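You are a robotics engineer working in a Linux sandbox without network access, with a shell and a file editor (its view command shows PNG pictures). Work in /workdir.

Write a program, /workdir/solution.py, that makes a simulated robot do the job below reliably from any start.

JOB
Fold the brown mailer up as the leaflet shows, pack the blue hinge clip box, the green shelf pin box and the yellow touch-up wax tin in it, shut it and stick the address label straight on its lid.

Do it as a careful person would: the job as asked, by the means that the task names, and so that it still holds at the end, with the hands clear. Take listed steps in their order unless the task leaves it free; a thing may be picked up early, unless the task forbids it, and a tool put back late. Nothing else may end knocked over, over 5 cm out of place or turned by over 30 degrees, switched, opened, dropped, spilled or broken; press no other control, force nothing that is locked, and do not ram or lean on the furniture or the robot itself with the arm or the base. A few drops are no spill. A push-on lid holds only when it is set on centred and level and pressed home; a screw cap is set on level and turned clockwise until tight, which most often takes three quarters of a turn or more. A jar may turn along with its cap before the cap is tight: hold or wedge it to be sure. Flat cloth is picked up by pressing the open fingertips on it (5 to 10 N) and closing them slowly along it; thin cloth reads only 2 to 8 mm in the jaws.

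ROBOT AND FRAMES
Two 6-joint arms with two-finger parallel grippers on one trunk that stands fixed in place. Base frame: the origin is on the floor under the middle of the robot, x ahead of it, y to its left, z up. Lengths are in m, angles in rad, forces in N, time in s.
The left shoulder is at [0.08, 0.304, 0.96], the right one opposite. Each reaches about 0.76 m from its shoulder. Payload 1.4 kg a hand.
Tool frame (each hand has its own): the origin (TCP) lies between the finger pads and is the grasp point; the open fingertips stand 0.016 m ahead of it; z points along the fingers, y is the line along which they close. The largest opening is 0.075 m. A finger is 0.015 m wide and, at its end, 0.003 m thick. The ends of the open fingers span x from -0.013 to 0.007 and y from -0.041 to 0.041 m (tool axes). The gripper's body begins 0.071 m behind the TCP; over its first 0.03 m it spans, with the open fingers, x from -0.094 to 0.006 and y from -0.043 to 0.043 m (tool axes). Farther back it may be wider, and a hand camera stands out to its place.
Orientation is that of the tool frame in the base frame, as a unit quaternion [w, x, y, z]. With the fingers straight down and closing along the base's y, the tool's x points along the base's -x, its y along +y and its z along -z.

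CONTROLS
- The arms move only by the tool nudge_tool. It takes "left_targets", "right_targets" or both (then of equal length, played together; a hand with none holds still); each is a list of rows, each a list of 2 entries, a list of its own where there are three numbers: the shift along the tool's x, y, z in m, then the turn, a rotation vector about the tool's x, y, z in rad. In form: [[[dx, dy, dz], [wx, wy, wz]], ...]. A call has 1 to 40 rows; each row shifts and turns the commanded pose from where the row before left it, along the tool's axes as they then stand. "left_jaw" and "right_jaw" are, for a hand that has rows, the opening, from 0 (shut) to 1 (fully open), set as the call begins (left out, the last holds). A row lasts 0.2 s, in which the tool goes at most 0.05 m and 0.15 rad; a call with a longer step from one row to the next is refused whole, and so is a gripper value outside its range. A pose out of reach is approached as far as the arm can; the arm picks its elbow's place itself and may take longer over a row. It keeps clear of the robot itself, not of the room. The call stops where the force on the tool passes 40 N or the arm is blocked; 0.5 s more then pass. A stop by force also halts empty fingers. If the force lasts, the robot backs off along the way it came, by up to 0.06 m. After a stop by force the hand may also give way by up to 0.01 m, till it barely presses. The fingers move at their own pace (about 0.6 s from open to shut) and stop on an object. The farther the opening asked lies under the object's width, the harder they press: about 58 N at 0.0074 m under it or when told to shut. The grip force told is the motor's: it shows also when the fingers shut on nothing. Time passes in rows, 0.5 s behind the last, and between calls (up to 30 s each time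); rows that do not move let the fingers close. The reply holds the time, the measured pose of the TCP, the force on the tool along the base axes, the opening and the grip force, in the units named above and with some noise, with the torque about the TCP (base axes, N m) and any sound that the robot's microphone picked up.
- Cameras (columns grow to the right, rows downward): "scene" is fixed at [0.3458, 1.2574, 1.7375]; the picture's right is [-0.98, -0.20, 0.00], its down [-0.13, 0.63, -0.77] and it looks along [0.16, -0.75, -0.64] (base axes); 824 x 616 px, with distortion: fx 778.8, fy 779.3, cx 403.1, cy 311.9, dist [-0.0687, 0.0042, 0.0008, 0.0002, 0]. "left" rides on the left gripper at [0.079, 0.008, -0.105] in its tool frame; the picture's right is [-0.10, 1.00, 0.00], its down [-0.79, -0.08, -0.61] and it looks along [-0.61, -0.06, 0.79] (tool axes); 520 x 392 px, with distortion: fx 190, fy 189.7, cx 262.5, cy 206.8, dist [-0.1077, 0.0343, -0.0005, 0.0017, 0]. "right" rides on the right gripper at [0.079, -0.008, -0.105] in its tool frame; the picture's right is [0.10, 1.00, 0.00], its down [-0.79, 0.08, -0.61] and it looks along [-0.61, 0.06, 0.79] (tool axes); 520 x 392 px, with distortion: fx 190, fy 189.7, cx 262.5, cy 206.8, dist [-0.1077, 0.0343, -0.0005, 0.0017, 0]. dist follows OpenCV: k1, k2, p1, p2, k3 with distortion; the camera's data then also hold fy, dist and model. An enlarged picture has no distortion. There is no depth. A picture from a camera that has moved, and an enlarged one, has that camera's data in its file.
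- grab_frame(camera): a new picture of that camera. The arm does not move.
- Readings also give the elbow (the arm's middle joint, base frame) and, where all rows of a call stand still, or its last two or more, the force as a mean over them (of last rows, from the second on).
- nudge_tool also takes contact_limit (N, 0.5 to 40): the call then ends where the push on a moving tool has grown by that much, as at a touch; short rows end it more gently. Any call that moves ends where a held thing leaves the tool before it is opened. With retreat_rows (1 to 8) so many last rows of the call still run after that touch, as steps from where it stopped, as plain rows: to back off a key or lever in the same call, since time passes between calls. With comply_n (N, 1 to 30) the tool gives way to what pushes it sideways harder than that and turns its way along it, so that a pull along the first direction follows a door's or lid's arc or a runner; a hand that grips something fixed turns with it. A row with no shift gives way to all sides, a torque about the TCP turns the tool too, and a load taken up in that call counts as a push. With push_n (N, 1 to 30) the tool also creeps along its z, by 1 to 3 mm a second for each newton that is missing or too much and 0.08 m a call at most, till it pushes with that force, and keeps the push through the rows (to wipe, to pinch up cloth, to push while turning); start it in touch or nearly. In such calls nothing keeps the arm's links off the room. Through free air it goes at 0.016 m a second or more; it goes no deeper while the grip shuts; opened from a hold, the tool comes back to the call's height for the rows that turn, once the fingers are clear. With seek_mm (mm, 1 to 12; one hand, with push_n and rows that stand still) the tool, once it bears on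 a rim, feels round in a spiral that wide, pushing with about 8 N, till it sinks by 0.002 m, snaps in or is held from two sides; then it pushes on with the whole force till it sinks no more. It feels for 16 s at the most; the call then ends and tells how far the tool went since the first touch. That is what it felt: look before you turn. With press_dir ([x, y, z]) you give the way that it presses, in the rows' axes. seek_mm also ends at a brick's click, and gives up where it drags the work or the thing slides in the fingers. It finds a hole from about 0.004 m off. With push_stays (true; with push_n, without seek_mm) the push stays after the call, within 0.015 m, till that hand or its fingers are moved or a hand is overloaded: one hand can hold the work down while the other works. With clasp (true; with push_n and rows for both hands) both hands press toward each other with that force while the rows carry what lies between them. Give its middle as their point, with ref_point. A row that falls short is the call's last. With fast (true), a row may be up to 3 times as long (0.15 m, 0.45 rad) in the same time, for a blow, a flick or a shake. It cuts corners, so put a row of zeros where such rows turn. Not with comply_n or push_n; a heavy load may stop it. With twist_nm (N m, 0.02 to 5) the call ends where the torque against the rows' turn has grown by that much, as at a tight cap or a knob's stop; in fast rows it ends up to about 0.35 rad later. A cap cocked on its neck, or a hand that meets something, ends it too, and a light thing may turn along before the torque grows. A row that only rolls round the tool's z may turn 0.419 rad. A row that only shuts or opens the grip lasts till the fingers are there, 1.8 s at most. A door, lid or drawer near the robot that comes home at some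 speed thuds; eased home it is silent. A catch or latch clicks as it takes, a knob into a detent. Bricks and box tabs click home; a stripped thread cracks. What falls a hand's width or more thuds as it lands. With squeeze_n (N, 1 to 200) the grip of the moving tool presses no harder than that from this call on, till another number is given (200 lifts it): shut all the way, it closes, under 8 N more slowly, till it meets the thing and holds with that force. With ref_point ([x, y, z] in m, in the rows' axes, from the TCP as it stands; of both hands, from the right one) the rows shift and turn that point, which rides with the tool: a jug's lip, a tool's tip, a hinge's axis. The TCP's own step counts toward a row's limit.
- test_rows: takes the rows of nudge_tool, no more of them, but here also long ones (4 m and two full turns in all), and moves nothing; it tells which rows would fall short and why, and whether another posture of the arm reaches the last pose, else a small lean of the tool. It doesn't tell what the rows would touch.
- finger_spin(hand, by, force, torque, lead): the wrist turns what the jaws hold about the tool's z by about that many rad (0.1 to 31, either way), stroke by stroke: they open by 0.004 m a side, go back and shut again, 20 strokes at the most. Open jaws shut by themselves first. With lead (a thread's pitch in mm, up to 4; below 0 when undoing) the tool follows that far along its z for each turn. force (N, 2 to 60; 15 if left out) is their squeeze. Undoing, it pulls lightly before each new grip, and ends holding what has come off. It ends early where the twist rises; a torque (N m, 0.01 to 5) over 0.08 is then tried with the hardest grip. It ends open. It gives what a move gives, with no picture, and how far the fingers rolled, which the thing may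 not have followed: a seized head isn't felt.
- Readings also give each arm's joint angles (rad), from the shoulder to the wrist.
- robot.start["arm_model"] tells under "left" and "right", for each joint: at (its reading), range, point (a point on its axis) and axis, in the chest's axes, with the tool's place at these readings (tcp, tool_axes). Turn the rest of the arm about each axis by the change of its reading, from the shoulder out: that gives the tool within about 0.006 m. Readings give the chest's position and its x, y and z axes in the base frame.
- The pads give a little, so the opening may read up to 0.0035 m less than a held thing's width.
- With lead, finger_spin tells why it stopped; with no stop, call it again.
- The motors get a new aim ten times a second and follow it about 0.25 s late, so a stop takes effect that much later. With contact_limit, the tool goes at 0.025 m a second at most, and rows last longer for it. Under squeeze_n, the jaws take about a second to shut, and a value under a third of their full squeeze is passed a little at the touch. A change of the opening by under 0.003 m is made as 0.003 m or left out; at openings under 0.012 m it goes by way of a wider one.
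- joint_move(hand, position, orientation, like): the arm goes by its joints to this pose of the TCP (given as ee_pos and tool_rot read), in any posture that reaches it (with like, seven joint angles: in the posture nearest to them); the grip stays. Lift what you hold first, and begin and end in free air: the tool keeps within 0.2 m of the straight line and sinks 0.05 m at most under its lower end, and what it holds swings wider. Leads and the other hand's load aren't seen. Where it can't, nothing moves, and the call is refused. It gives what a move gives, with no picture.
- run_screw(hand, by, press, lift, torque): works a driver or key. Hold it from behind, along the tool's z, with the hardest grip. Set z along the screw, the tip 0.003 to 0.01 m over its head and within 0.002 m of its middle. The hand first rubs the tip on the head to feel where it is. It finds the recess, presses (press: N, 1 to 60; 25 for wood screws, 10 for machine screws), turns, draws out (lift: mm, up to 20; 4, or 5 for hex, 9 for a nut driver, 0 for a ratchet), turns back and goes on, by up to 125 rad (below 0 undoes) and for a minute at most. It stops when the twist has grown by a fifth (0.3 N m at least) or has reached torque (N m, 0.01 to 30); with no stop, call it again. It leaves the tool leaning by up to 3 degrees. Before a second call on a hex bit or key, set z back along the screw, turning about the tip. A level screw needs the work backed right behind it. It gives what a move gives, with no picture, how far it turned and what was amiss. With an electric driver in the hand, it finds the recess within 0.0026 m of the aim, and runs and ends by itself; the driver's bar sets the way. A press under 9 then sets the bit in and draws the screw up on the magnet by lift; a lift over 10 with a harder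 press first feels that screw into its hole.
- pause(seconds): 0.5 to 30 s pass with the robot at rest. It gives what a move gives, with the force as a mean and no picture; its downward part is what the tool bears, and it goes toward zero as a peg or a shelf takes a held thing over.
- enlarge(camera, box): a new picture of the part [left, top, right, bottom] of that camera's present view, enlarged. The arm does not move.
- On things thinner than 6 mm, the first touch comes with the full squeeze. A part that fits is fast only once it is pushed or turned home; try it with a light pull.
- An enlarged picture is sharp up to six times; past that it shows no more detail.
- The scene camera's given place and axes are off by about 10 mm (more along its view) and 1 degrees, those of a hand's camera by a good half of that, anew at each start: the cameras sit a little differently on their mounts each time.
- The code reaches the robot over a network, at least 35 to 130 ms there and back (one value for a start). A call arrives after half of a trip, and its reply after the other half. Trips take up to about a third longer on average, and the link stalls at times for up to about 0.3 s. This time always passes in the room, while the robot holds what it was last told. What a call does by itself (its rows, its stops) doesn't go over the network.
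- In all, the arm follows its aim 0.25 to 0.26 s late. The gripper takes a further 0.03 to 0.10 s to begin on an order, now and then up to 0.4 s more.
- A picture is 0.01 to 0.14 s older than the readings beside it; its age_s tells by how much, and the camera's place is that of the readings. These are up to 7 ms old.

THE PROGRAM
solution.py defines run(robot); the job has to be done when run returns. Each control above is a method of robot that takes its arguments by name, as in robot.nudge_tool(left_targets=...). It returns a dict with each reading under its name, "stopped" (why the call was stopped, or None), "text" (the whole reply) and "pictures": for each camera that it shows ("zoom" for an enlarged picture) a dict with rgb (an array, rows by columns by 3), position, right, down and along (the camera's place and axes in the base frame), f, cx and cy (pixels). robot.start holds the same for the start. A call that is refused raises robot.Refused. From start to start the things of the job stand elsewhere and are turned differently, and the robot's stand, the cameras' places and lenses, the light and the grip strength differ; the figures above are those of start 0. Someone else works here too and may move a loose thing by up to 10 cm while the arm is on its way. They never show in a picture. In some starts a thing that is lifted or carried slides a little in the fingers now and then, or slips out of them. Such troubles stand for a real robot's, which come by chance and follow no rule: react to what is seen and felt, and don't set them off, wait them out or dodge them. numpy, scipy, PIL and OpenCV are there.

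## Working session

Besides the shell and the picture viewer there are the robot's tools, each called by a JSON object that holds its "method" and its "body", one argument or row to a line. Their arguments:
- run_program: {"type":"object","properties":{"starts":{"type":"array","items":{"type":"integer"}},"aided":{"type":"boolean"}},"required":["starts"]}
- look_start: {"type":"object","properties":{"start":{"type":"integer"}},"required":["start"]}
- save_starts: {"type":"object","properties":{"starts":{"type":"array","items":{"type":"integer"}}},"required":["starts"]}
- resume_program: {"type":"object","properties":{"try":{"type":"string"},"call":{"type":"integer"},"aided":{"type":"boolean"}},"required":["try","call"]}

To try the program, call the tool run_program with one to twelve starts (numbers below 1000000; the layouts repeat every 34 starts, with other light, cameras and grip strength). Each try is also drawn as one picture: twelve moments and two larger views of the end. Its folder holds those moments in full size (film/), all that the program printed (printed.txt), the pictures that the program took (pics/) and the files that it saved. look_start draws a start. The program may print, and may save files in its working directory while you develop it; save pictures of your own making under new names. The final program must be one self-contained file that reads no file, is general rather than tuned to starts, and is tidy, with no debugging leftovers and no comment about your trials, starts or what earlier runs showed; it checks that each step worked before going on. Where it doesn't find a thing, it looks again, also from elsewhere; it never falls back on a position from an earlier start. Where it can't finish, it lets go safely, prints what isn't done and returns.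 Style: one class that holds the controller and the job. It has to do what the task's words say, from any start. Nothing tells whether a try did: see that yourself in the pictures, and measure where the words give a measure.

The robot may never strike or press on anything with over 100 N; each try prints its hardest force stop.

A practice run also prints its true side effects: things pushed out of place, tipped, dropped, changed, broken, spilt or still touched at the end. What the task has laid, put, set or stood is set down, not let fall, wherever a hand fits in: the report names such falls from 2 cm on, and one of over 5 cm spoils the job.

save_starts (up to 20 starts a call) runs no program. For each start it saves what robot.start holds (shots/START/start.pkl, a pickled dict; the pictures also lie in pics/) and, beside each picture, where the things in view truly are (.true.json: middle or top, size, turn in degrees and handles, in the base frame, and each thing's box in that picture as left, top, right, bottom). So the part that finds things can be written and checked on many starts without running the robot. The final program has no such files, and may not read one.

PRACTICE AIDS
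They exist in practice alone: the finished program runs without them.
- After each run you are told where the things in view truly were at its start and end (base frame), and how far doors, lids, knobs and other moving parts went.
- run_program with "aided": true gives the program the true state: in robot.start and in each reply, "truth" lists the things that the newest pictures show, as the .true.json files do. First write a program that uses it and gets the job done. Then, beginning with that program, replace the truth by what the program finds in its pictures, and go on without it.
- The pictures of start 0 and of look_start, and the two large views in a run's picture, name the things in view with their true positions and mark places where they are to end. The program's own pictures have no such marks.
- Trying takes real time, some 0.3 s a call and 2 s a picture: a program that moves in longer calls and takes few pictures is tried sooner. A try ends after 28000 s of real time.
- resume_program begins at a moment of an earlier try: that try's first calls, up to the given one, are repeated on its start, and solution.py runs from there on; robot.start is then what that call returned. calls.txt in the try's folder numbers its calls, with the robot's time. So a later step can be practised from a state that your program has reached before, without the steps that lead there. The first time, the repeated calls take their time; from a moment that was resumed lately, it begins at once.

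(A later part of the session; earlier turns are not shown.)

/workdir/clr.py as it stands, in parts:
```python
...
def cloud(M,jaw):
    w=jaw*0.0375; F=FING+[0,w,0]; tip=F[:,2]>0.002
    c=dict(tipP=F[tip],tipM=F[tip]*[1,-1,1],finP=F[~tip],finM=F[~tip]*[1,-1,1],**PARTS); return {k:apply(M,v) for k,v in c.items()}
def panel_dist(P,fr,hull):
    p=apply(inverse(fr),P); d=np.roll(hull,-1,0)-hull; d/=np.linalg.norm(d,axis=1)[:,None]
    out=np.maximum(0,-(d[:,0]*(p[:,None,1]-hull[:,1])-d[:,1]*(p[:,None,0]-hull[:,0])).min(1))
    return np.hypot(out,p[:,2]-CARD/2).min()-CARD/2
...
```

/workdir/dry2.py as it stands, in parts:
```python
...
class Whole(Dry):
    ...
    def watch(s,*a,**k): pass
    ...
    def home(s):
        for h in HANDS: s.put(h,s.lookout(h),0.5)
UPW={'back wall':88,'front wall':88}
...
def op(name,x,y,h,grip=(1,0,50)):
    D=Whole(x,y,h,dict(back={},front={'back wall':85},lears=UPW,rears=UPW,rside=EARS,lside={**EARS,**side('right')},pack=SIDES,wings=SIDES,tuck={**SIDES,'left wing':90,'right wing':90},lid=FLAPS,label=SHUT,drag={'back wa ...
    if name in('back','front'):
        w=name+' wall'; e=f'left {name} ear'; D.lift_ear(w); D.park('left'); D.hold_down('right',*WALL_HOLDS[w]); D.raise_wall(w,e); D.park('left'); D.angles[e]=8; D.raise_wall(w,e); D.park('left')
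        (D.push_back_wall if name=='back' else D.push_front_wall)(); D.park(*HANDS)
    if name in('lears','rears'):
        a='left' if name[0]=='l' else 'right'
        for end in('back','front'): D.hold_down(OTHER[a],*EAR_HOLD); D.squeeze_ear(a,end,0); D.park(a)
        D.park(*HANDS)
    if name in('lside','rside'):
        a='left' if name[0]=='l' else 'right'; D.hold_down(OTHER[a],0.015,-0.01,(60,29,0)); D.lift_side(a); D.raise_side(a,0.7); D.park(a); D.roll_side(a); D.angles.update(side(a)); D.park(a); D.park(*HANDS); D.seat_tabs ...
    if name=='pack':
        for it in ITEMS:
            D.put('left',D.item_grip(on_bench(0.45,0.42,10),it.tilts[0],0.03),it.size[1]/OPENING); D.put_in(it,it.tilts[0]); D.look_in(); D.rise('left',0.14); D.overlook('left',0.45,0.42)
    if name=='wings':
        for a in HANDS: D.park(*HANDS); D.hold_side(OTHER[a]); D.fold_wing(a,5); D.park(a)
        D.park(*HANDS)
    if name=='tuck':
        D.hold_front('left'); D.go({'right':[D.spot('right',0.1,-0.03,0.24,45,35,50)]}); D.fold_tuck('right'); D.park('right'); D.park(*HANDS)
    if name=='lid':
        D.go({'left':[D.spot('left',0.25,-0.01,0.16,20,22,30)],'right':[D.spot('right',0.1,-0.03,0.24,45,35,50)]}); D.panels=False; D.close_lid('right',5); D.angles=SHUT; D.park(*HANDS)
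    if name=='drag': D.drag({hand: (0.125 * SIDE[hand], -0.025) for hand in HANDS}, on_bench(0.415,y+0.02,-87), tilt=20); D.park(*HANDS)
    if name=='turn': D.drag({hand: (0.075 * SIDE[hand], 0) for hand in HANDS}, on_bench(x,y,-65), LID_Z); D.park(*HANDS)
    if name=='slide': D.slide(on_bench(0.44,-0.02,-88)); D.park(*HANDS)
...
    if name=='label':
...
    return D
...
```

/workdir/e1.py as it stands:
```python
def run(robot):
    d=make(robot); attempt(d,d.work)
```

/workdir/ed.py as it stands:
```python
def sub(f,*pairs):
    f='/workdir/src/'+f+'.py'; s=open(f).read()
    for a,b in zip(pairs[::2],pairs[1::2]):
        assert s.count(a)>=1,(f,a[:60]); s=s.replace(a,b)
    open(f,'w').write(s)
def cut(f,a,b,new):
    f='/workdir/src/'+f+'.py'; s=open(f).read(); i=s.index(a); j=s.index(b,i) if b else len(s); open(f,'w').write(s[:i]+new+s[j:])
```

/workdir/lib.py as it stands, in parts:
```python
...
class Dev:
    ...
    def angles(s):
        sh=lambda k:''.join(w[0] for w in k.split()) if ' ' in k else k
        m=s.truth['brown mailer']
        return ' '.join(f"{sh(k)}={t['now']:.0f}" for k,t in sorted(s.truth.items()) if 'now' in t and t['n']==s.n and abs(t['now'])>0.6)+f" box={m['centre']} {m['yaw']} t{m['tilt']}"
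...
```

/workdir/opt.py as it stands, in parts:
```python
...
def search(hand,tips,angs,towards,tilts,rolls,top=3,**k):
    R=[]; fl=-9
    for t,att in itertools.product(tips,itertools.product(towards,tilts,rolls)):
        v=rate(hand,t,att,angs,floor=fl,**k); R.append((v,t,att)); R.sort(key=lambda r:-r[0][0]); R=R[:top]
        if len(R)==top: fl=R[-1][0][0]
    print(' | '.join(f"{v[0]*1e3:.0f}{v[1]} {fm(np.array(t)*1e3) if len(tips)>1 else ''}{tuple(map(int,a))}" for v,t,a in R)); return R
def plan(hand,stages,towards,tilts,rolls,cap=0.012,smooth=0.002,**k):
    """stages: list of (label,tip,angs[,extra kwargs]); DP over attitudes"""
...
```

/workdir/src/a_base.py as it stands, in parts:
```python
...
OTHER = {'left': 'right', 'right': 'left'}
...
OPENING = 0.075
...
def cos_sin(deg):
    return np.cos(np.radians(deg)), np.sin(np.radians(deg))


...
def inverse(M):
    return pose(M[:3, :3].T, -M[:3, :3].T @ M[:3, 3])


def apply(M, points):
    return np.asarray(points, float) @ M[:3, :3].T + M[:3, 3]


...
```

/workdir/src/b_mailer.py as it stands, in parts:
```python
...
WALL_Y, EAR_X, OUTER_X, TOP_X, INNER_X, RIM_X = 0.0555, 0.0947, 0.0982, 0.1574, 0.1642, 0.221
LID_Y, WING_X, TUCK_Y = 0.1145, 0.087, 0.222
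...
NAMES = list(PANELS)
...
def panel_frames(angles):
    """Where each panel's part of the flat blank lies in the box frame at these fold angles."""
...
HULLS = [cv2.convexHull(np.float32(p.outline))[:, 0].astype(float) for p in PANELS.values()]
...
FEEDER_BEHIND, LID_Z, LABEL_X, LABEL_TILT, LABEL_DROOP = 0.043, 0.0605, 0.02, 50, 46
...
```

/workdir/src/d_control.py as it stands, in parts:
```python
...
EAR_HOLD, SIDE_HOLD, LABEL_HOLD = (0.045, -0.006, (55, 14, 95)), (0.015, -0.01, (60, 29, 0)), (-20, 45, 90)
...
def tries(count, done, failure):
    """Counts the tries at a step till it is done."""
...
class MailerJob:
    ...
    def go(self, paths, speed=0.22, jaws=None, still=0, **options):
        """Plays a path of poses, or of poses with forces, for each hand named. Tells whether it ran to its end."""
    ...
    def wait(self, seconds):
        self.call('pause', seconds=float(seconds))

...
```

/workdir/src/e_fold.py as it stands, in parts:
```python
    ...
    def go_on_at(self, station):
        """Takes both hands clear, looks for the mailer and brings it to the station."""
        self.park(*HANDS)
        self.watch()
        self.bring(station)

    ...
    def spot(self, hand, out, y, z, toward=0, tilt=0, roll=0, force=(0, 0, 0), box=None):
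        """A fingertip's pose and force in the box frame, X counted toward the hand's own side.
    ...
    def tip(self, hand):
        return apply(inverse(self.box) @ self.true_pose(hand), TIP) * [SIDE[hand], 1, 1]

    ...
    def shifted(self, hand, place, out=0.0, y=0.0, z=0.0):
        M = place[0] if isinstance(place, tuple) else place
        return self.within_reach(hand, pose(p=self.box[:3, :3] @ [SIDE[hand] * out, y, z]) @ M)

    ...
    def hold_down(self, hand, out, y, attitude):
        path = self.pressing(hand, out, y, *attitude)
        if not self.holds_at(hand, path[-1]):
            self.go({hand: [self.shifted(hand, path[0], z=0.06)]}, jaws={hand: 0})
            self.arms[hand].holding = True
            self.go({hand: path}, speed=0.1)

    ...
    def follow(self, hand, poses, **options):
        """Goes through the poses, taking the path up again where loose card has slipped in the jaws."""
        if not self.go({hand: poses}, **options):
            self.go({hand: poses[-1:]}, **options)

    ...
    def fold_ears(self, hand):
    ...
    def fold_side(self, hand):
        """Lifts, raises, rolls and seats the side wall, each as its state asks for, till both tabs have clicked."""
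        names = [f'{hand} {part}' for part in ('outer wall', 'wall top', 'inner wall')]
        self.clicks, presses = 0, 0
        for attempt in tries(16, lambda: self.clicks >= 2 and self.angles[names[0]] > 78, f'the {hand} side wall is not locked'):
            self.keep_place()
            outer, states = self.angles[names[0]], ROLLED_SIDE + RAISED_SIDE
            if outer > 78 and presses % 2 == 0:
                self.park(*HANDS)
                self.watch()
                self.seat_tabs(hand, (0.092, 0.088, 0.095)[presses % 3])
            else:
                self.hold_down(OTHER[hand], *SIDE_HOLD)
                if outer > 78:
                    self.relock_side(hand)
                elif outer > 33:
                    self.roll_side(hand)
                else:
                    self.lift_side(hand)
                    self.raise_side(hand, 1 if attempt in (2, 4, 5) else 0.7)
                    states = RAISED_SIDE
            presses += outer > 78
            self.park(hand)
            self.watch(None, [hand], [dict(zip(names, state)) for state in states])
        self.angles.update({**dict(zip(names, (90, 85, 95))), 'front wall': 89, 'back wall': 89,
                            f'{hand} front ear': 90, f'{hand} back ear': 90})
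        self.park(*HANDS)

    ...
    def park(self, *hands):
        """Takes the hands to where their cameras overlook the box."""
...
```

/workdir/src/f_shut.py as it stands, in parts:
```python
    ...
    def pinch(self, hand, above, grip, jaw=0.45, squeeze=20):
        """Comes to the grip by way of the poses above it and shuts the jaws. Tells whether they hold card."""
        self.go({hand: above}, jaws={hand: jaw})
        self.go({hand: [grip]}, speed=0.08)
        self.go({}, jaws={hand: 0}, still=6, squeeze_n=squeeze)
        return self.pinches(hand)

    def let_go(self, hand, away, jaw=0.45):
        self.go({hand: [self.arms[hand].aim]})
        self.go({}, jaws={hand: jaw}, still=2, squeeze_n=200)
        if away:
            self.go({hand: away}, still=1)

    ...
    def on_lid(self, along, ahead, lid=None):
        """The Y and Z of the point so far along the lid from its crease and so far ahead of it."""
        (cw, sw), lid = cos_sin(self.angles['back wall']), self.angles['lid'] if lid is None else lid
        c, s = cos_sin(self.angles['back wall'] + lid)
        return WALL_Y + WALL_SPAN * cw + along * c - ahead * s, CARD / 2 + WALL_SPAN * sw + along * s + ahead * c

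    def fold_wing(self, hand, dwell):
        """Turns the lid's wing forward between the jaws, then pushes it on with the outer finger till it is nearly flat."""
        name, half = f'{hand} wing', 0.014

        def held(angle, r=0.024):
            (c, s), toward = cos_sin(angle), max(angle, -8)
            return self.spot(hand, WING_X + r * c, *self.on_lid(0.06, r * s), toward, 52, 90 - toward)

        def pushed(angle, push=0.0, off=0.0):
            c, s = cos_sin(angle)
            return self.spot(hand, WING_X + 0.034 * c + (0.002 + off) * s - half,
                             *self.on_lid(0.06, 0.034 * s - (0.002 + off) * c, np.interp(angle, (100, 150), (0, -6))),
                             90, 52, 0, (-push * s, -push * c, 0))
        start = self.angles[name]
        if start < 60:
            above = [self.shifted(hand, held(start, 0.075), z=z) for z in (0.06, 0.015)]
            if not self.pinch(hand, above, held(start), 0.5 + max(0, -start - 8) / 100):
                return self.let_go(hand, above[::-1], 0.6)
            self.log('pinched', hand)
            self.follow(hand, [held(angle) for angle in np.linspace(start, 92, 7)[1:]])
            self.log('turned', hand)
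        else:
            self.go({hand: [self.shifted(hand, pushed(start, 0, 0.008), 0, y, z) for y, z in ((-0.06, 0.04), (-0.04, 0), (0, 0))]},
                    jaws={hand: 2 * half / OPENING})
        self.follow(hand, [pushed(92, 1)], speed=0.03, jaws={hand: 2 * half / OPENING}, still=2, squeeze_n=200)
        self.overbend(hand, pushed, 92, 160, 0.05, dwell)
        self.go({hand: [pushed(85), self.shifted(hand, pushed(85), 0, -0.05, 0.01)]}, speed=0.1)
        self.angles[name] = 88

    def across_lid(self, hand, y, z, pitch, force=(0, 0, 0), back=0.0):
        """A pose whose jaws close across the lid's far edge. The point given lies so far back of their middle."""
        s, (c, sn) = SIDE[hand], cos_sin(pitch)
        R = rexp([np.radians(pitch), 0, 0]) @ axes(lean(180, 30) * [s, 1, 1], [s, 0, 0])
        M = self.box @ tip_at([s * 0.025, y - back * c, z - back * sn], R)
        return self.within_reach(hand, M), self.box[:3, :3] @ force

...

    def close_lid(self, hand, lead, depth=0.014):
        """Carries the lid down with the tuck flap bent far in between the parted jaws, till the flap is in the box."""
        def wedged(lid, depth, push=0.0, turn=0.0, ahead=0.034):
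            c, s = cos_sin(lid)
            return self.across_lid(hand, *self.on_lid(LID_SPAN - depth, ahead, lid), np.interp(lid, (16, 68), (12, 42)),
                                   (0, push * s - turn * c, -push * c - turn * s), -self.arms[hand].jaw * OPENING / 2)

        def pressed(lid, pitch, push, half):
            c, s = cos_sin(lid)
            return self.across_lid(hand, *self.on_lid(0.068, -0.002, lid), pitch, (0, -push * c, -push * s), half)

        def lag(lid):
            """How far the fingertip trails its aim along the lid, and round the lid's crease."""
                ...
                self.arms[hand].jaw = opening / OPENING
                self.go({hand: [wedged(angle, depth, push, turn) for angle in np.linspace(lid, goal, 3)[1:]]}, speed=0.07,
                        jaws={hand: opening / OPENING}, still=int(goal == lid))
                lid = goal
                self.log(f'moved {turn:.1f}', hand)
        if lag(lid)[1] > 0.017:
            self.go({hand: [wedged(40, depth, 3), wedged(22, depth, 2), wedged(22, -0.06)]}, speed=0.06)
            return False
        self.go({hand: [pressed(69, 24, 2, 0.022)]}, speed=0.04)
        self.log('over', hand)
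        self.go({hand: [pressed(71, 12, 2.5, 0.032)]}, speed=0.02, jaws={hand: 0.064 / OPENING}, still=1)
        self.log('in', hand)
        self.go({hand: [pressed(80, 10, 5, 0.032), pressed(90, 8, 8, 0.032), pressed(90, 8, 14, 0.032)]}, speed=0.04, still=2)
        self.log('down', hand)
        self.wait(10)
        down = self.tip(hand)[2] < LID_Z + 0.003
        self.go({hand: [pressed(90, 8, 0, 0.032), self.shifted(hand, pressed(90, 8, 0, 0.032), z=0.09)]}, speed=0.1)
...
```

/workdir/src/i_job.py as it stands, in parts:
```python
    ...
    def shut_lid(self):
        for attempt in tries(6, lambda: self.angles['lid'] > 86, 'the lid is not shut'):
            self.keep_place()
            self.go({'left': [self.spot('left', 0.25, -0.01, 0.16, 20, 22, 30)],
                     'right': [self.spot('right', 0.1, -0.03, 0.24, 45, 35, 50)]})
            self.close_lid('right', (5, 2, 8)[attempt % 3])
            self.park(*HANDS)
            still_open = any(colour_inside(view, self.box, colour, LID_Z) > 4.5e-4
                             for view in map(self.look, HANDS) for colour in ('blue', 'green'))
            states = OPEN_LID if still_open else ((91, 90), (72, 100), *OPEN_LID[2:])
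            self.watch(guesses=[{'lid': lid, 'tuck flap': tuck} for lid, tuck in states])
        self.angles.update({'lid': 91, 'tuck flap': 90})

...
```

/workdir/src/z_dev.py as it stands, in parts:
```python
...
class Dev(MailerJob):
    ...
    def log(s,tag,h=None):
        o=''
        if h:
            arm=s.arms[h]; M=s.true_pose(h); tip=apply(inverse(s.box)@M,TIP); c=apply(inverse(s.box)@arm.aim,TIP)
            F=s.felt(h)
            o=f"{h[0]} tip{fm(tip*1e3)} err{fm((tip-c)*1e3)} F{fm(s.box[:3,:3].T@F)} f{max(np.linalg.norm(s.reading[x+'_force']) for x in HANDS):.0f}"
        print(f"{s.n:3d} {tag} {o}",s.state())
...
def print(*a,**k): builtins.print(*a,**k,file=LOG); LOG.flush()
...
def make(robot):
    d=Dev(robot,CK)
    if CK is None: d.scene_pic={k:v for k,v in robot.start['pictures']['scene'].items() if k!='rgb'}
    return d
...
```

```bash
cd /workdir && cat > p2.py <<'E'
from ed import *
sub('f_shut','''    def close_lid(self, hand, lead, depth=0.014):
        """Carries the lid down with the tuck flap bent far in between the parted jaws, till the flap is in the box."""
''','''    def lower_lid(self, hand, lead, depth=0.014):
        """Carries the lid down with the tuck flap bent far in between the parted jaws. Tells whether the flap went in."""
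''','''        def pressed(lid, pitch, push, half):
            c, s = cos_sin(lid)
            return self.across_lid(hand, *self.on_lid(0.068, -0.002, lid), pitch, (0, -push * c, -push * s), half)

''','')
cut('f_shut',"        self.go({hand: [pressed(69, 24, 2, 0.022)]}, speed=0.04)",None,'''        self.go({hand: [self.on_top(hand, 69, 24, 2, 0.022)]}, speed=0.04)
        self.log('over', hand)
        return True

    def on_top(self, hand, lid, pitch, push, half=0.032):
        """The pose in which the rear finger presses on the lid."""
        c, s = cos_sin(lid)
        return self.across_lid(hand, *self.on_lid(0.068, -0.002, lid), pitch, (0, -push * c, -push * s), half)

    def press_lid(self, hand):
        """Presses the lid home. Tells whether it went all the way down."""
        clear = self.shifted(hand, self.on_top(hand, 90, 8, 0), z=0.09)
        if self.angles['lid'] > 66:
            self.go({hand: [clear, self.on_top(hand, 66, 12, 0)]}, jaws={hand: 0.064 / OPENING})
        self.go({hand: [self.on_top(hand, 71, 12, 2.5)]}, speed=0.02, jaws={hand: 0.064 / OPENING}, still=1)
        self.log('in', hand)
        self.go({hand: [self.on_top(hand, *u) for u in ((80, 10, 5), (90, 8, 8), (90, 8, 14))]}, speed=0.04, still=2)
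        self.wait(10)
        self.log('down', hand)
        down = self.tip(hand)[2] < LID_Z + 0.003
        self.go({hand: [self.on_top(hand, 90, 8, 0), clear]}, speed=0.1)
        return down
''')
sub('i_job',"""        for attempt in tries(6, lambda: self.angles['lid'] > 86, 'the lid is not shut'):
""","""        down = False
        for attempt in tries(6, lambda: self.angles['lid'] > (86 if down else 88.5), 'the lid is not shut'):
""","""            self.close_lid('right', (5, 2, 8)[attempt % 3])
""","""            down = (self.angles['lid'] > 66 or self.lower_lid('right', (5, 2, 8)[attempt % 3])) and self.press_lid('right')
""")
E
python3 p2.py; sed -i 's/close_lid/lower_lid/' dry2.py; sed -n 60,120p dry2.py
```

```text
                    for k2,P in S['right'].items(): note(f'{lab}L{k}/R{k2}',t.query(P,distance_upper_bound=0.03)[0].min(),thr)
        s.rec={h:[] for h in HANDS}; return True
    def report(s,head=''):
        for tag,w in s.W.items(): print(f'  {head} {tag}:',' '.join(f'{k}={v*1e3:.0f}' for k,v in w.items()))
        s.W={}
    def home(s):
        for h in HANDS: s.put(h,s.lookout(h),0.5)
UPW={'back wall':88,'front wall':88}
EARS={**UPW,**{f'{h} {e} ear':88 for h in HANDS for e in('front','back')}}
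def side(h): return {f'{h} outer wall':90,f'{h} wall top':88,f'{h} inner wall':92}
SIDES={**EARS,**side('left'),**side('right')}
FLAPS={**SIDES,'left wing':90,'right wing':90,'tuck flap':60}
SHUT={**FLAPS,'lid':91,'tuck flap':90}
def op(name,x,y,h,grip=(1,0,50)):
    D=Whole(x,y,h,dict(back={},front={'back wall':85},lears=UPW,rears=UPW,rside=EARS,lside={**EARS,**side('right')},pack=SIDES,wings=SIDES,tuck={**SIDES,'left wing':90,'right wing':90},lid=FLAPS,label=SHUT,drag={'back wall':85},turn=SHUT,slide=FLAPS,seat={**EARS,**side('right')})[name]); D.home()
    if name in('back','front'):
        w=name+' wall'; e=f'left {name} ear'; D.lift_ear(w); D.park('left'); D.hold_down('right',*WALL_HOLDS[w]); D.raise_wall(w,e); D.park('left'); D.angles[e]=8; D.raise_wall(w,e); D.park('left')
        (D.push_back_wall if name=='back' else D.push_front_wall)(); D.park(*HANDS)
    if name in('lears','rears'):
        a='left' if name[0]=='l' else 'right'
        for end in('back','front'): D.hold_down(OTHER[a],*EAR_HOLD); D.squeeze_ear(a,end,0); D.park(a)
        D.park(*HANDS)
    if name in('lside','rside'):
        a='left' if name[0]=='l' else 'right'; D.hold_down(OTHER[a],0.015,-0.01,(60,29,0)); D.lift_side(a); D.raise_side(a,0.7); D.park(a); D.roll_side(a); D.angles.update(side(a)); D.park(a); D.park(*HANDS); D.seat_tabs(a,0.092); D.park(a); D.hold_down(OTHER[a],*SIDE_HOLD); D.relock_side(a); D.park(a)
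    if name=='pack':
        for it in ITEMS:
            D.put('left',D.item_grip(on_bench(0.45,0.42,10),it.tilts[0],0.03),it.size[1]/OPENING); D.put_in(it,it.tilts[0]); D.look_in(); D.rise('left',0.14); D.overlook('left',0.45,0.42)
    if name=='wings':
        for a in HANDS: D.park(*HANDS); D.hold_side(OTHER[a]); D.fold_wing(a,5); D.park(a)
        D.park(*HANDS)
    if name=='tuck':
        D.hold_front('left'); D.go({'right':[D.spot('right',0.1,-0.03,0.24,45,35,50)]}); D.fold_tuck('right'); D.park('right'); D.park(*HANDS)
    if name=='lid':
        D.go({'left':[D.spot('left',0.25,-0.01,0.16,20,22,30)],'right':[D.spot('right',0.1,-0.03,0.24,45,35,50)]}); D.panels=False; D.lower_lid('right',5); D.angles=SHUT; D.park(*HANDS)
    if name=='drag': D.drag({hand: (0.125 * SIDE[hand], -0.025) for hand in HANDS}, on_bench(0.415,y+0.02,-87), tilt=20); D.park(*HANDS)
    if name=='turn': D.drag({hand: (0.075 * SIDE[hand], 0) for hand in HANDS}, on_bench(x,y,-65), LID_Z); D.park(*HANDS)
    if name=='slide': D.slide(on_bench(0.44,-0.02,-88)); D.park(*HANDS)
    if name=='seat': D.seat_tabs("right",0.092); D.park('right')
    if name=='label':
        D.put('right',pose(turn_z(0),[0.42,-0.27,0.925])@tip_at([0,0,0],turn_z(-90-(50 if grip[0]<0 else 0))@label_attitude(*grip)),0); D.lay_label(grip,0.0); D.rub_label(); D.park(*HANDS)
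    return D
if __name__=='__main__' and len(__import__('sys').argv)>1:
    import sys
    for spec in sys.argv[1:]:
        n,x,y,h,*g=spec.split(','); print(spec); op(n,float(x),float(y),float(h),*([tuple(map(int,g))] if g else [])).report()
```

```bash
cd /workdir && sed -i "s/D.hold_side(OTHER\[a\]); D.fold_wing(a,5)/(D.hold_side if a=='left' else D.hold_front)(OTHER[a]); D.angles[a+' wing']=-35*(a=='left'); D.fold_wing(a,5)/; s/D.lower_lid('right',5);/D.lower_lid('right',5); D.press_lid('right');/" dry2.py && time python3 dry2.py wings,.44,-.02,-88 wings,.44,.09,-88 lears,.415,0,-87 lears,.415,.12,-79 rears,.42,.2,-84 rears,.44,-.02,-88 slide,.46,.05,-95 slide,.42,-.06,-75 lid,.44,0,-88 2>&1 | cut -c1-220
```

```text
wings,.44,-.02,-88
wings,.44,.09,-88
lears,.415,0,-87
   squeeze_ear: lpalm-bench=10 lpalm-lw=3
lears,.415,.12,-79
   squeeze_ear: lpalm-bench=10 lpalm-lw=3
rears,.42,.2,-84
   squeeze_ear: rlim2=1 rpalm-bench=9 rlim5=1 rIK=-3 rpalm-rw=2
rears,.44,-.02,-88
   squeeze_ear: rpalm-bench=10 rpalm-rw=3
slide,.46,.05,-95
slide,.42,-.06,-75
lid,.44,0,-88
real	0m39.788s
user	0m37.485s
sys	0m0.277s
```

```bash
cd /workdir && cat > t23.py <<'E'
import sys; sys.argv=sys.argv[:1]
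exec(open('dry2.py').read())
D=Whole(.44,-.02,-88,UPW); hand='right'
fr=panel_frames({**D.angles,'back wall':86}); hull=HULLS[NAMES.index('right wing')]
for tilt in (44,48,52):
  for past,z in ((-0.043,0.022),(0,0.026),(0.010,0.026),(0.015,0.026),(0.015,0.023)):
    M=D.spot(hand,EAR_X-past,WALL_Y-0.008,z,0,tilt,-87)[0]; c=cloud(M,0.56)
    o={k:round(panel_dist(apply(inverse(D.box),P),fr['right wing'],hull)*1e3) for k,P in c.items()}
    print(tilt,past,z,o,'bench',round(min(P[:,2].min() for k,P in c.items() if k in('palm','motor'))*1e3-740))
E
python3 t23.py
```

```text
44 -0.043 0.022 {'tipP': 48, 'tipM': 61, 'finP': 46, 'finM': 60, 'palm': 51, 'motor': 93, 'cam': 23} bench 10
44 0 0.026 {'tipP': 24, 'tipM': 42, 'finP': 14, 'finM': 37, 'palm': 14, 'motor': 50, 'cam': 11} bench 14
44 0.01 0.026 {'tipP': 21, 'tipM': 40, 'finP': 8, 'finM': 35, 'palm': 6, 'motor': 41, 'cam': 8} bench 14
44 0.015 0.026 {'tipP': 20, 'tipM': 39, 'finP': 6, 'finM': 34, 'palm': 2, 'motor': 36, 'cam': 7} bench 14
44 0.015 0.023 {'tipP': 23, 'tipM': 41, 'finP': 7, 'finM': 34, 'palm': 4, 'motor': 36, 'cam': 4} bench 11
48 -0.043 0.022 {'tipP': 48, 'tipM': 61, 'finP': 48, 'finM': 61, 'palm': 56, 'motor': 98, 'cam': 29} bench 1
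48 0 0.026 {'tipP': 24, 'tipM': 42, 'finP': 17, 'finM': 39, 'palm': 19, 'motor': 55, 'cam': 12} bench 5
48 0.01 0.026 {'tipP': 22, 'tipM': 40, 'finP': 11, 'finM': 36, 'palm': 11, 'motor': 46, 'cam': 9} bench 5
48 0.015 0.026 {'tipP': 20, 'tipM': 39, 'finP': 8, 'finM': 34, 'palm': 7, 'motor': 41, 'cam': 8} bench 5
48 0.015 0.023 {'tipP': 23, 'tipM': 41, 'finP': 10, 'finM': 35, 'palm': 9, 'motor': 41, 'cam': 5} bench 2
52 -0.043 0.022 {'tipP': 49, 'tipM': 62, 'finP': 49, 'finM': 62, 'palm': 61, 'motor': 103, 'cam': 34} bench -7
52 0 0.026 {'tipP': 25, 'tipM': 43, 'finP': 20, 'finM': 40, 'palm': 24, 'motor': 60, 'cam': 13} bench -3
52 0.01 0.026 {'tipP': 22, 'tipM': 41, 'finP': 14, 'finM': 37, 'palm': 16, 'motor': 51, 'cam': 10} bench -3
52 0.015 0.026 {'tipP': 21, 'tipM': 40, 'finP': 12, 'finM': 35, 'palm': 12, 'motor': 47, 'cam': 9} bench -3
52 0.015 0.023 {'tipP': 23, 'tipM': 41, 'finP': 14, 'finM': 36, 'palm': 14, 'motor': 49, 'cam': 6} bench -6
```

```bash
cd /workdir && cat > p3.py <<'E'
from ed import *
cut('f_shut',"    def fold_wing(self, hand, dwell):","        self.follow(hand, [pushed(92, 1)]",'''    def wing_grip(self, hand, angle, r=0.024, up=0.0):
        (c, s), toward = cos_sin(angle), max(angle, -8)
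        y, z = self.on_lid(0.06, r * s)
        return self.spot(hand, WING_X + r * c, y, z + up, toward, 52, 90 - toward)

    def turn_wing(self, hand, goal):
        """Takes the lid's wing between the jaws and turns it to this angle. Tells whether they got hold of it."""
        start = self.angles[f'{hand} wing']
        above = [self.wing_grip(hand, start, 0.075, up) for up in (0.06, 0.015)]
        if not self.pinch(hand, above, self.wing_grip(hand, start), 0.5 + max(0, -start - 8) / 100):
            self.let_go(hand, above[::-1], 0.6)
            return False
        self.log('pinched', hand)
        self.follow(hand, [self.wing_grip(hand, angle) for angle in np.linspace(start, goal, 7)[1:]])
        self.log('turned', hand)
        return True

    def clear_wing(self, hand):
        """Bends the lid's wing back if it stands in the side wall's way."""
        name = f'{hand} wing'
        for _ in range(3):
            self.watch({name: (-45, 60), 'back wall': (60, 95)}, [hand])
            if self.angles[name] < 6:
                return
            self.hold_down(OTHER[hand], *SIDE_HOLD)
            if self.turn_wing(hand, -28):
                self.wait(4)
                self.follow(hand, [self.wing_grip(hand, -4)])
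                self.let_go(hand, [self.wing_grip(hand, -4, 0.075, up) for up in (0.015, 0.04)])
            self.park(hand)

    def fold_wing(self, hand, dwell):
        """Turns the lid's wing forward between the jaws, then pushes it on with the outer finger till it is nearly flat."""
        name, half = f'{hand} wing', 0.014

        def pushed(angle, push=0.0, off=0.0):
            c, s = cos_sin(angle)
            return self.spot(hand, WING_X + 0.034 * c + (0.002 + off) * s - half,
                             *self.on_lid(0.06, 0.034 * s - (0.002 + off) * c, np.interp(angle, (100, 150), (0, -6))),
                             90, 52, 0, (-push * s, -push * c, 0))
        if self.angles[name] >= 60:
            behind = pushed(self.angles[name], 0, 0.008)
            self.go({hand: [self.shifted(hand, behind, 0, y, z) for y, z in ((-0.06, 0.04), (-0.04, 0), (0, 0))]},
                    jaws={hand: 2 * half / OPENING})
        elif not self.turn_wing(hand, 92):
            return
''')
sub('e_fold',"""        self.clicks, presses = 0, 0
""","""        self.clicks, presses = 0, 0
        self.clear_wing(hand)
""")
E
python3 p3.py; cat > e2.py <<'E'
def run(robot):
    d=make(robot)
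    def f():
        d.fold_side('right')
    attempt(d,f)
E
./mk e2.py 83_5 ears
```

```text
resume 083_start5 call 262
```

{"method": "resume_program", "body": {
  "try": "083_start5",
  "call": 262,
  "aided": true
}}

```text
start 5: the program ran to its end; ended at 630 s after 62 calls; force stops 0; side effects: none; picture: runs/084_start5/film.png
truly, at the start (base frame, m): brown mailer middle [0.487, -0.029, 0.741], turned -89.0 degrees; blue hinge clip box middle [0.533, 0.279, 0.749], turned 75.0 degrees; brown mailer inside top [0.491, -0.029, 0.743], turned -89.0 degrees; green shelf pin box middle [0.56, 0.418, 0.748], turned 2.0 degrees; yellow touch-up wax tin middle [0.678, 0.25, 0.748], turned -14.0 degrees; address label middle [0.65, -0.299, 0.815], turned -87.0 degrees; brown mailer right inner wall middle [0.49, -0.222, 0.741], turned to 0.0 degrees (shut 90.0, open 0.0); brown mailer right front ear middle [0.405, -0.15, 0.741], turned to -0.0 degrees (shut 90.0, open 0.0); brown mailer right wall top middle [0.49, -0.19, 0.741], turned to 0.0 degrees (shut 90.0, open 0.0); brown mailer right outer wall middle [0.489, -0.157, 0.741], turned to -0.0 degrees (shut 90.0, open 0.0)
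truly, at the end (base frame, m): brown mailer middle [0.444, 0.054, 0.741], turned -87.0 degrees; blue hinge clip box middle [0.451, 0.368, 0.749], turned 10.0 degrees; brown mailer inside top [0.448, 0.054, 0.743], turned -87.0 degrees; green shelf pin box middle [0.56, 0.418, 0.748], turned 2.0 degrees; yellow touch-up wax tin middle [0.678, 0.25, 0.748], turned -14.0 degrees; address label middle [0.65, -0.299, 0.815], turned -87.0 degrees; brown mailer right lid wing middle [0.509, -0.052, 0.855], turned to -0.3 degrees (shut 90.0, open 0.0); brown mailer right wall top middle [0.449, -0.041, 0.801], turned to 79.1 degrees (shut 90.0, open 0.0); brown mailer left lid wing middle [0.508, 0.163, 0.855], turned to -28.6 degrees (shut 90.0, open 0.0); brown mailer right front ear middle [0.417, -0.043, 0.771], turned to 89.5 degrees (shut 90.0, open 0.0); brown mailer left front ear middle [0.407, 0.148, 0.771], turned to 87.9 degrees (shut 90.0, open 0.0); brown mailer right outer wall middle [0.449, -0.045, 0.771], turned to 89.6 degrees (shut 90.0, open 0.0); brown mailer right inner wall middle [0.449, -0.037, 0.773], turned to 100.1 degrees (shut 90.0, open 0.0); brown mailer right back ear middle [0.481, -0.04, 0.771], turned to 89.5 degrees (shut 90.0, open 0.0); brown mailer left back ear middle [0.471, 0.15, 0.771], turned to 91.4 degrees (shut 90.0, open 0.0); brown mailer tuck flap middle [0.506, 0.057, 0.934], turned to -0.6 degrees (shut 90.0, open 0.0)
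truly, parts that move: brown mailer right inner wall turns from 90 (shut) to 0 (open) degrees: 0 at the start, -0.1 to 115.3 on the way, 100.1 at the end; brown mailer right front ear turns from 90 (shut) to 0 (open) degrees: -0 at the start, -27.9 to 168.9 on the way, 89.5 at the end; brown mailer right wall top turns from 90 (shut) to 0 (open) degrees: 0 at the start, -2.2 to 80.2 on the way, 79.1 at the end; brown mailer right outer wall turns from 90 (shut) to 0 (open) degrees: -0 at the start, -0 to 92 on the way, 89.6 at the end; brown mailer left inner wall turns from 90 (shut) to 0 (open) degrees: 0 at the start, -0.1 to 0 on the way, -0.1 at the end; brown mailer left wall top turns from 90 (shut) to 0 (open) degrees: 0 at the start, 0 to 0.4 on the way, 0.2 at the end; brown mailer left outer wall turns from 90 (shut) to 0 (open) degrees: -0 at the start, -0 to 0.2 on the way, 0.1 at the end; brown mailer left front ear turns from 90 (shut) to 0 (open) degrees: -0 at the start, -27.9 to 172 on the way, 87.9 at the end
ok 324
```

```bash
cd /workdir && cut -c1-150 runs/084_start5/log.txt; ls runs | tail -3
```

```text
263 track 0.61 n331 rw:15 bw:88 |  dbox[-0 10 -0]
268 pinched r tip[111 52 118] err[1 -2 -3] F[0 -0 1] f21  dbox[-0 10 -0]
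269 turned r tip[111 65 118] err[3 -6 -2] F[-1 1 -0] f22 rw=-7 dbox[-0 10 -0]
276 track 0.60 n245 rw:9 bw:87 | rw=0 dbox[1 10 -1]
279 pinched r tip[109 59 119] err[-2 1 -1] F[0 0 0] f22 bw=86 lid=3 rw=9 dbox[1 10 -1]
280 turned r tip[109 66 119] err[1 -7 -1] F[-0 1 0] f22 rw=-8 dbox[1 10 -1]
287 track 0.61 n247 rw:3 bw:85 | lid=1 rw=-0 dbox[1 9 -1]
291 rim [61.4  1.6] r tip[204 0 6] err[1 0 0] F[-9 0 -2] f21  dbox[1 9 -1]
292 lifted [37.4 50.6] r tip[180 0 54] err[8 0 -5] F[-7 -0 -4] f21 riw=42 rwt=13 dbox[1 9 -1]
294 left r tip[207 -0 63] err[-1 -0 -1] F[0 0 1] f22 riw=19 rwt=0 dbox[1 9 -1]
297 around r tip[180 -19 32] err[1 1 -3] F[0 -0 1] f22 riw=21 row=2 rwt=3 dbox[1 9 -1]
298 shut 0.0127 r tip[184 -19 36] err[-0 1 -3] F[1 -0 1] f21 riw=28 row=8 rwt=7 dbox[1 9 -1]
300 dwelt 0.0024 r tip[99 -19 100] err[-0 1 1] F[-2 0 -1] f22 rfe=89 riw=7 row=88 rwt=-2 dbox[1 9 0]
305 recog 0.61 n240 row:47 rwt:6 riw:13 | rfe=87 riw=15 row=49 rwt=-0 dbox[-2 12 -1]
307 over r tip[115 5 59] err[-3 -2 0] F[-2 1 -1] f20 rfe=91 riw=21 row=90 rwt=6 dbox[-2 12 -1]
309 rolled r tip[70 26 36] err[-6 -0 0] F[-2 0 -2] f22 bw=84 rbe=95 rfe=94 riw=75 rwt=58 dbox[-4 14 -0]
310 shut 0.0084 37.0 r tip[91 29 33] err[-4 3 3] F[-0 1 -3] f21 rbe=90 rfe=90 riw=115 rwt=64 dbox[-5 14 -0]
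313 rubbed r tip[93 28 22] err[-6 2 7] F[7 2 -8] f20 riw=111 rwt=69 dbox[-4 14 -0]
314 palm 8 r tip[93 27 20] err[-6 1 7] F[7 3 -11] f21 riw=108 rwt=72 dbox[-4 14 -0]
   !! 315 heard: click, click
315 palm 14 r tip[92 27 18] err[-7 1 5] F[7 3 -14] f23 riw=100 rwt=80 dbox[-4 14 -0]
320 recog 0.62 n221 row:90 rwt:81 riw:100 | bw=88 fw=88 dbox[-3 11 -2]
083_start7
083_start9
084_start5
```

```bash
cd /workdir && cat > e2.py <<'E'
def run(robot):
    d=make(robot)
    def f():
        d.fold_ears('left'); d.go_on_at(d.plan.ears); d.fold_ears('right')
    attempt(d,f)
E
./mk e2.py 83_12 walls
```

```text
resume 083_start12 call 220
```

{"method": "resume_program", "body": {
  "try": "083_start12",
  "call": 220,
  "aided": true
}}

```text
start 12: the program ran to its end; ended at 553 s after 75 calls; force stops 1, the hardest at 40 N; side effects: none; picture: runs/085_start12/film.png
truly, at the start (base frame, m): brown mailer middle [0.423, 0.019, 0.741], turned -101.0 degrees; blue hinge clip box middle [0.485, 0.284, 0.749], turned 0.0 degrees; brown mailer inside top [0.427, 0.019, 0.743], turned -101.0 degrees; green shelf pin box middle [0.593, 0.292, 0.748], turned -86.0 degrees; yellow touch-up wax tin middle [0.307, 0.27, 0.748], turned 59.0 degrees; address label middle [0.356, -0.33, 0.815], turned -72.0 degrees; brown mailer right front ear middle [0.319, -0.083, 0.741], turned to -0.0 degrees (shut 90.0, open 0.0); brown mailer left front ear middle [0.363, 0.152, 0.741], turned to -0.0 degrees (shut 90.0, open 0.0); brown mailer front wall middle [0.34, 0.035, 0.741], turned to 0.0 degrees (shut 90.0, open 0.0); brown mailer right outer wall middle [0.4, -0.106, 0.741], turned to -0.0 degrees (shut 90.0, open 0.0); brown mailer right wall top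 middle [0.394, -0.139, 0.741], turned to 0.0 degrees (shut 90.0, open 0.0); brown mailer left inner wall middle [0.459, 0.209, 0.741], turned to 0.0 degrees (shut 90.0, open 0.0); brown mailer left wall top middle [0.453, 0.178, 0.741], turned to 0.0 degrees (shut 90.0, open 0.0); brown mailer right inner wall middle [0.388, -0.17, 0.741], turned to 0.0 degrees (shut 90.0, open 0.0); brown mailer left outer wall middle [0.447, 0.145, 0.741], turned to -0.0 degrees (shut 90.0, open 0.0); brown mailer right back ear middle [0.484, -0.113, 0.741], turned to 0.0 degrees (shut 90.0, open 0.0)
truly, at the end (base frame, m): brown mailer middle [0.428, 0.138, 0.741], turned -85.0 degrees; blue hinge clip box middle [0.462, 0.433, 0.749], turned 19.0 degrees; brown mailer inside top [0.432, 0.138, 0.743], turned -85.0 degrees; green shelf pin box middle [0.584, 0.366, 0.748], turned -82.0 degrees; yellow touch-up wax tin middle [0.363, 0.396, 0.748], turned 116.0 degrees; address label middle [0.356, -0.33, 0.815], turned -72.0 degrees; brown mailer right lid wing middle [0.499, 0.035, 0.855], turned to 0.9 degrees (shut 90.0, open 0.0); brown mailer left lid wing middle [0.492, 0.25, 0.854], turned to -29.2 degrees (shut 90.0, open 0.0); brown mailer right front ear middle [0.403, 0.039, 0.772], turned to 87.3 degrees (shut 90.0, open 0.0); brown mailer left front ear middle [0.386, 0.232, 0.772], turned to 83.3 degrees (shut 90.0, open 0.0); brown mailer right back ear middle [0.469, 0.045, 0.771], turned to 86.3 degrees (shut 90.0, open 0.0); brown mailer left back ear middle [0.453, 0.235, 0.771], turned to 91.4 degrees (shut 90.0, open 0.0); brown mailer tuck flap middle [0.495, 0.144, 0.934], turned to -0.0 degrees (shut 90.0, open 0.0); brown mailer right outer wall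 middle [0.439, 0.01, 0.742], turned to 0.0 degrees (shut 90.0, open 0.0); brown mailer left outer wall middle [0.417, 0.265, 0.742], turned to 0.4 degrees (shut 90.0, open 0.0); brown mailer right wall top middle [0.442, -0.022, 0.742], turned to 0.0 degrees (shut 90.0, open 0.0)
truly, parts that move: brown mailer right front ear turns from 90 (shut) to 0 (open) degrees: -0 at the start, -32.2 to 169.2 on the way, 87.3 at the end; brown mailer left front ear turns from 90 (shut) to 0 (open) degrees: -0 at the start, -32.6 to 161.5 on the way, 83.3 at the end; brown mailer front wall turns from 90 (shut) to 0 (open) degrees: 0 at the start, 0 to 147.8 on the way, 84 at the end; brown mailer right outer wall turns from 90 (shut) to 0 (open) degrees: -0 at the start, -0 to 0.8 on the way, 0 at the end; brown mailer right wall top turns from 90 (shut) to 0 (open) degrees: 0 at the start, 0 to 0.1 on the way, 0 at the end; brown mailer left inner wall turns from 90 (shut) to 0 (open) degrees: 0 at the start, 0 to 0 on the way, -0 at the end; brown mailer left wall top turns from 90 (shut) to 0 (open) degrees: 0 at the start, 0 to 0.2 on the way, 0.2 at the end; brown mailer right inner wall turns from 90 (shut) to 0 (open) degrees: 0 at the start, -0.1 to 0 on the way, -0.1 at the end
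ok 295
```

```bash
cd /workdir && cut -c1-150 runs/085_start12/log.txt
```

```text
230 deep l tip[-79 49 27] err[1 -0 1] F[-1 1 2] f22 bw=79 lbe=125 lw=-27 dbox[2 4 -1]
231 shut 0.017 l tip[-78 49 26] err[2 -4 -0] F[1 0 0] f21 bw=83 lbe=148 dbox[2 4 -1]
234 track 0.62 n235 lbe:75 bw:82 | lbe=78 dbox[-1 8 0]
239 deep l tip[-77 48 25] err[3 -4 -1] F[-1 1 2] f21 lbe=129 lw=-32 dbox[-1 8 0]
240 shut 0.005 l tip[-76 52 25] err[3 -3 -1] F[0 0 0] f20 bw=90 lbe=172 lw=-29 dbox[-1 8 0]
243 track 0.60 n230 lbe:90 bw:85 | bw=87 dbox[-1 9 1]
248 deep l tip[-80 -51 26] err[-0 -2 -0] F[-2 -1 2] f20 fw=80 lbe=92 lfe=130 dbox[0 9 1]
249 shut 0.0134 l tip[-79 -56 25] err[1 -4 -1] F[0 0 1] f20 fw=87 lfe=162 dbox[0 9 1]
252 track 0.62 n226 lfe:85 fw:86 | fw=85 lfe=83 dbox[1 9 1]
260 track 0.64 n646  |  dbox[1 8 -0]
265 slid l tip[-46 -57 36] err[-1 1 -0] F[0 -0 1] f3 bw=85 fw=88 dbox[4 7 -0] tilt1
271 track 0.62 n647  |  dbox[3 6 -1]
278 deep r tip[75 50 27] err[-5 -0 1] F[2 -0 1] f17 bw=79 rbe=126 dbox[3 7 -1]
279 shut 0.0103 r tip[75 52 28] err[-5 -2 2] F[0 -0 1] f17 bw=92 rbe=162 dbox[3 7 -1]
282 track 0.62 n255 rbe:85 bw:85 | bw=88 dbox[4 8 -1]
287 deep r tip[82 -48 26] err[2 1 -0] F[2 -1 1] f18 fw=80 rbe=86 rfe=129 dbox[4 8 -1]
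288 shut 0.0097 r tip[80 -55 26] err[-0 -2 -0] F[-1 -0 1] f19 fw=86 rfe=169 dbox[3 10 -0]
291 track 0.65 n249 rfe:89 fw:86 | fw=84 rfe=87 dbox[3 8 -1]
```

```bash
cd /workdir && ./mk e1.py && cat > summ.py <<'E'
import sys,glob,re
for d in sorted(glob.glob(f'/workdir/runs/{int(sys.argv[1]):03d}_*'),key=lambda d:int(d.split('start')[-1])):
    L=open(d+'/log.txt').read().split('\n'); ck=[(l.split()[1],int(l.split()[3])) for l in L if l.startswith('== ')]
    last=0; o=[]
    for n,c in ck: o.append(f'{n}:{c-last}'); last=c
    stops=[re.search(r'(\d+ N|blocked|out of reach)',l) for l in L if '!!' in l and 'left the tool' not in l and 'heard' not in l]
    err=[l for l in L if 'Unfinished:' in l or 'Error' in l or 'Refused' in l]
    end=[re.sub(r' l\[.*','',l) for l in L if ' end ' in l]
    print(d.split('start')[-1],' '.join(o),'|',','.join(m[1] if m else '?' for m in stops),'|',(err or end or [''])[-1][-75:])
E
python3 summ.py 83
```

```text
0 room:29 dragged:13 |  | <run_path>.Unfinished: the back wall does not stand
2 room:93 dragged:58 walls:98 ears:89 rside:118 sides:40 packed:95 wings:51 flaps:36 shut:166 held:46 | 40 N,blocked | 916 end 0.22 [11 9 0] 2 label [21 7 67] yaw-1 tilt6 [63 72]
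5 room:42 dragged:13 walls:122 ears:85 | 62 N | <run_path>.Unfinished: the right side wall is not locked
7 room:56 dragged:44 walls:117 ears:88 rside:52 sides:51 packed:88 wings:51 flaps:24 shut:179 held:32 | out of reach | <run_path>.Unfinished: the label does not lie straight on the lid
9 room:65 dragged:79 walls:97 ears:85 rside:71 sides:51 packed:96 |  | <run_path>.Unfinished: the left wing does not stay in
10 room:42 dragged:64 walls:97 ears:77 rside:67 sides:51 packed:86 wings:59 flaps:24 shut:17 held:11 |  | 621 end 0.26 [2 8 0] -2 label [23 6 60] yaw0 tilt2 [58 62]
12 room:93 dragged:16 walls:111 | 40 N | <run_path>.Unfinished: the left front ear does not stay in
20 room:65 dragged:30 walls:124 ears:86 rside:52 sides:51 |  | <run_path>.Unfinished: the green shelf pin box is out of reach
27 room:52 dragged:33 walls:125 ears:98 rside:70 sides:55 packed:109 wings:51 flaps:23 shut:18 held:53 | blocked | 713 end 0.26 [-2 4 0] -1 label [19 3 60] yaw0 tilt2 [58 62]
33 room:61 dragged:18 |  | <run_path>.Unfinished: the back wall does not stand
```

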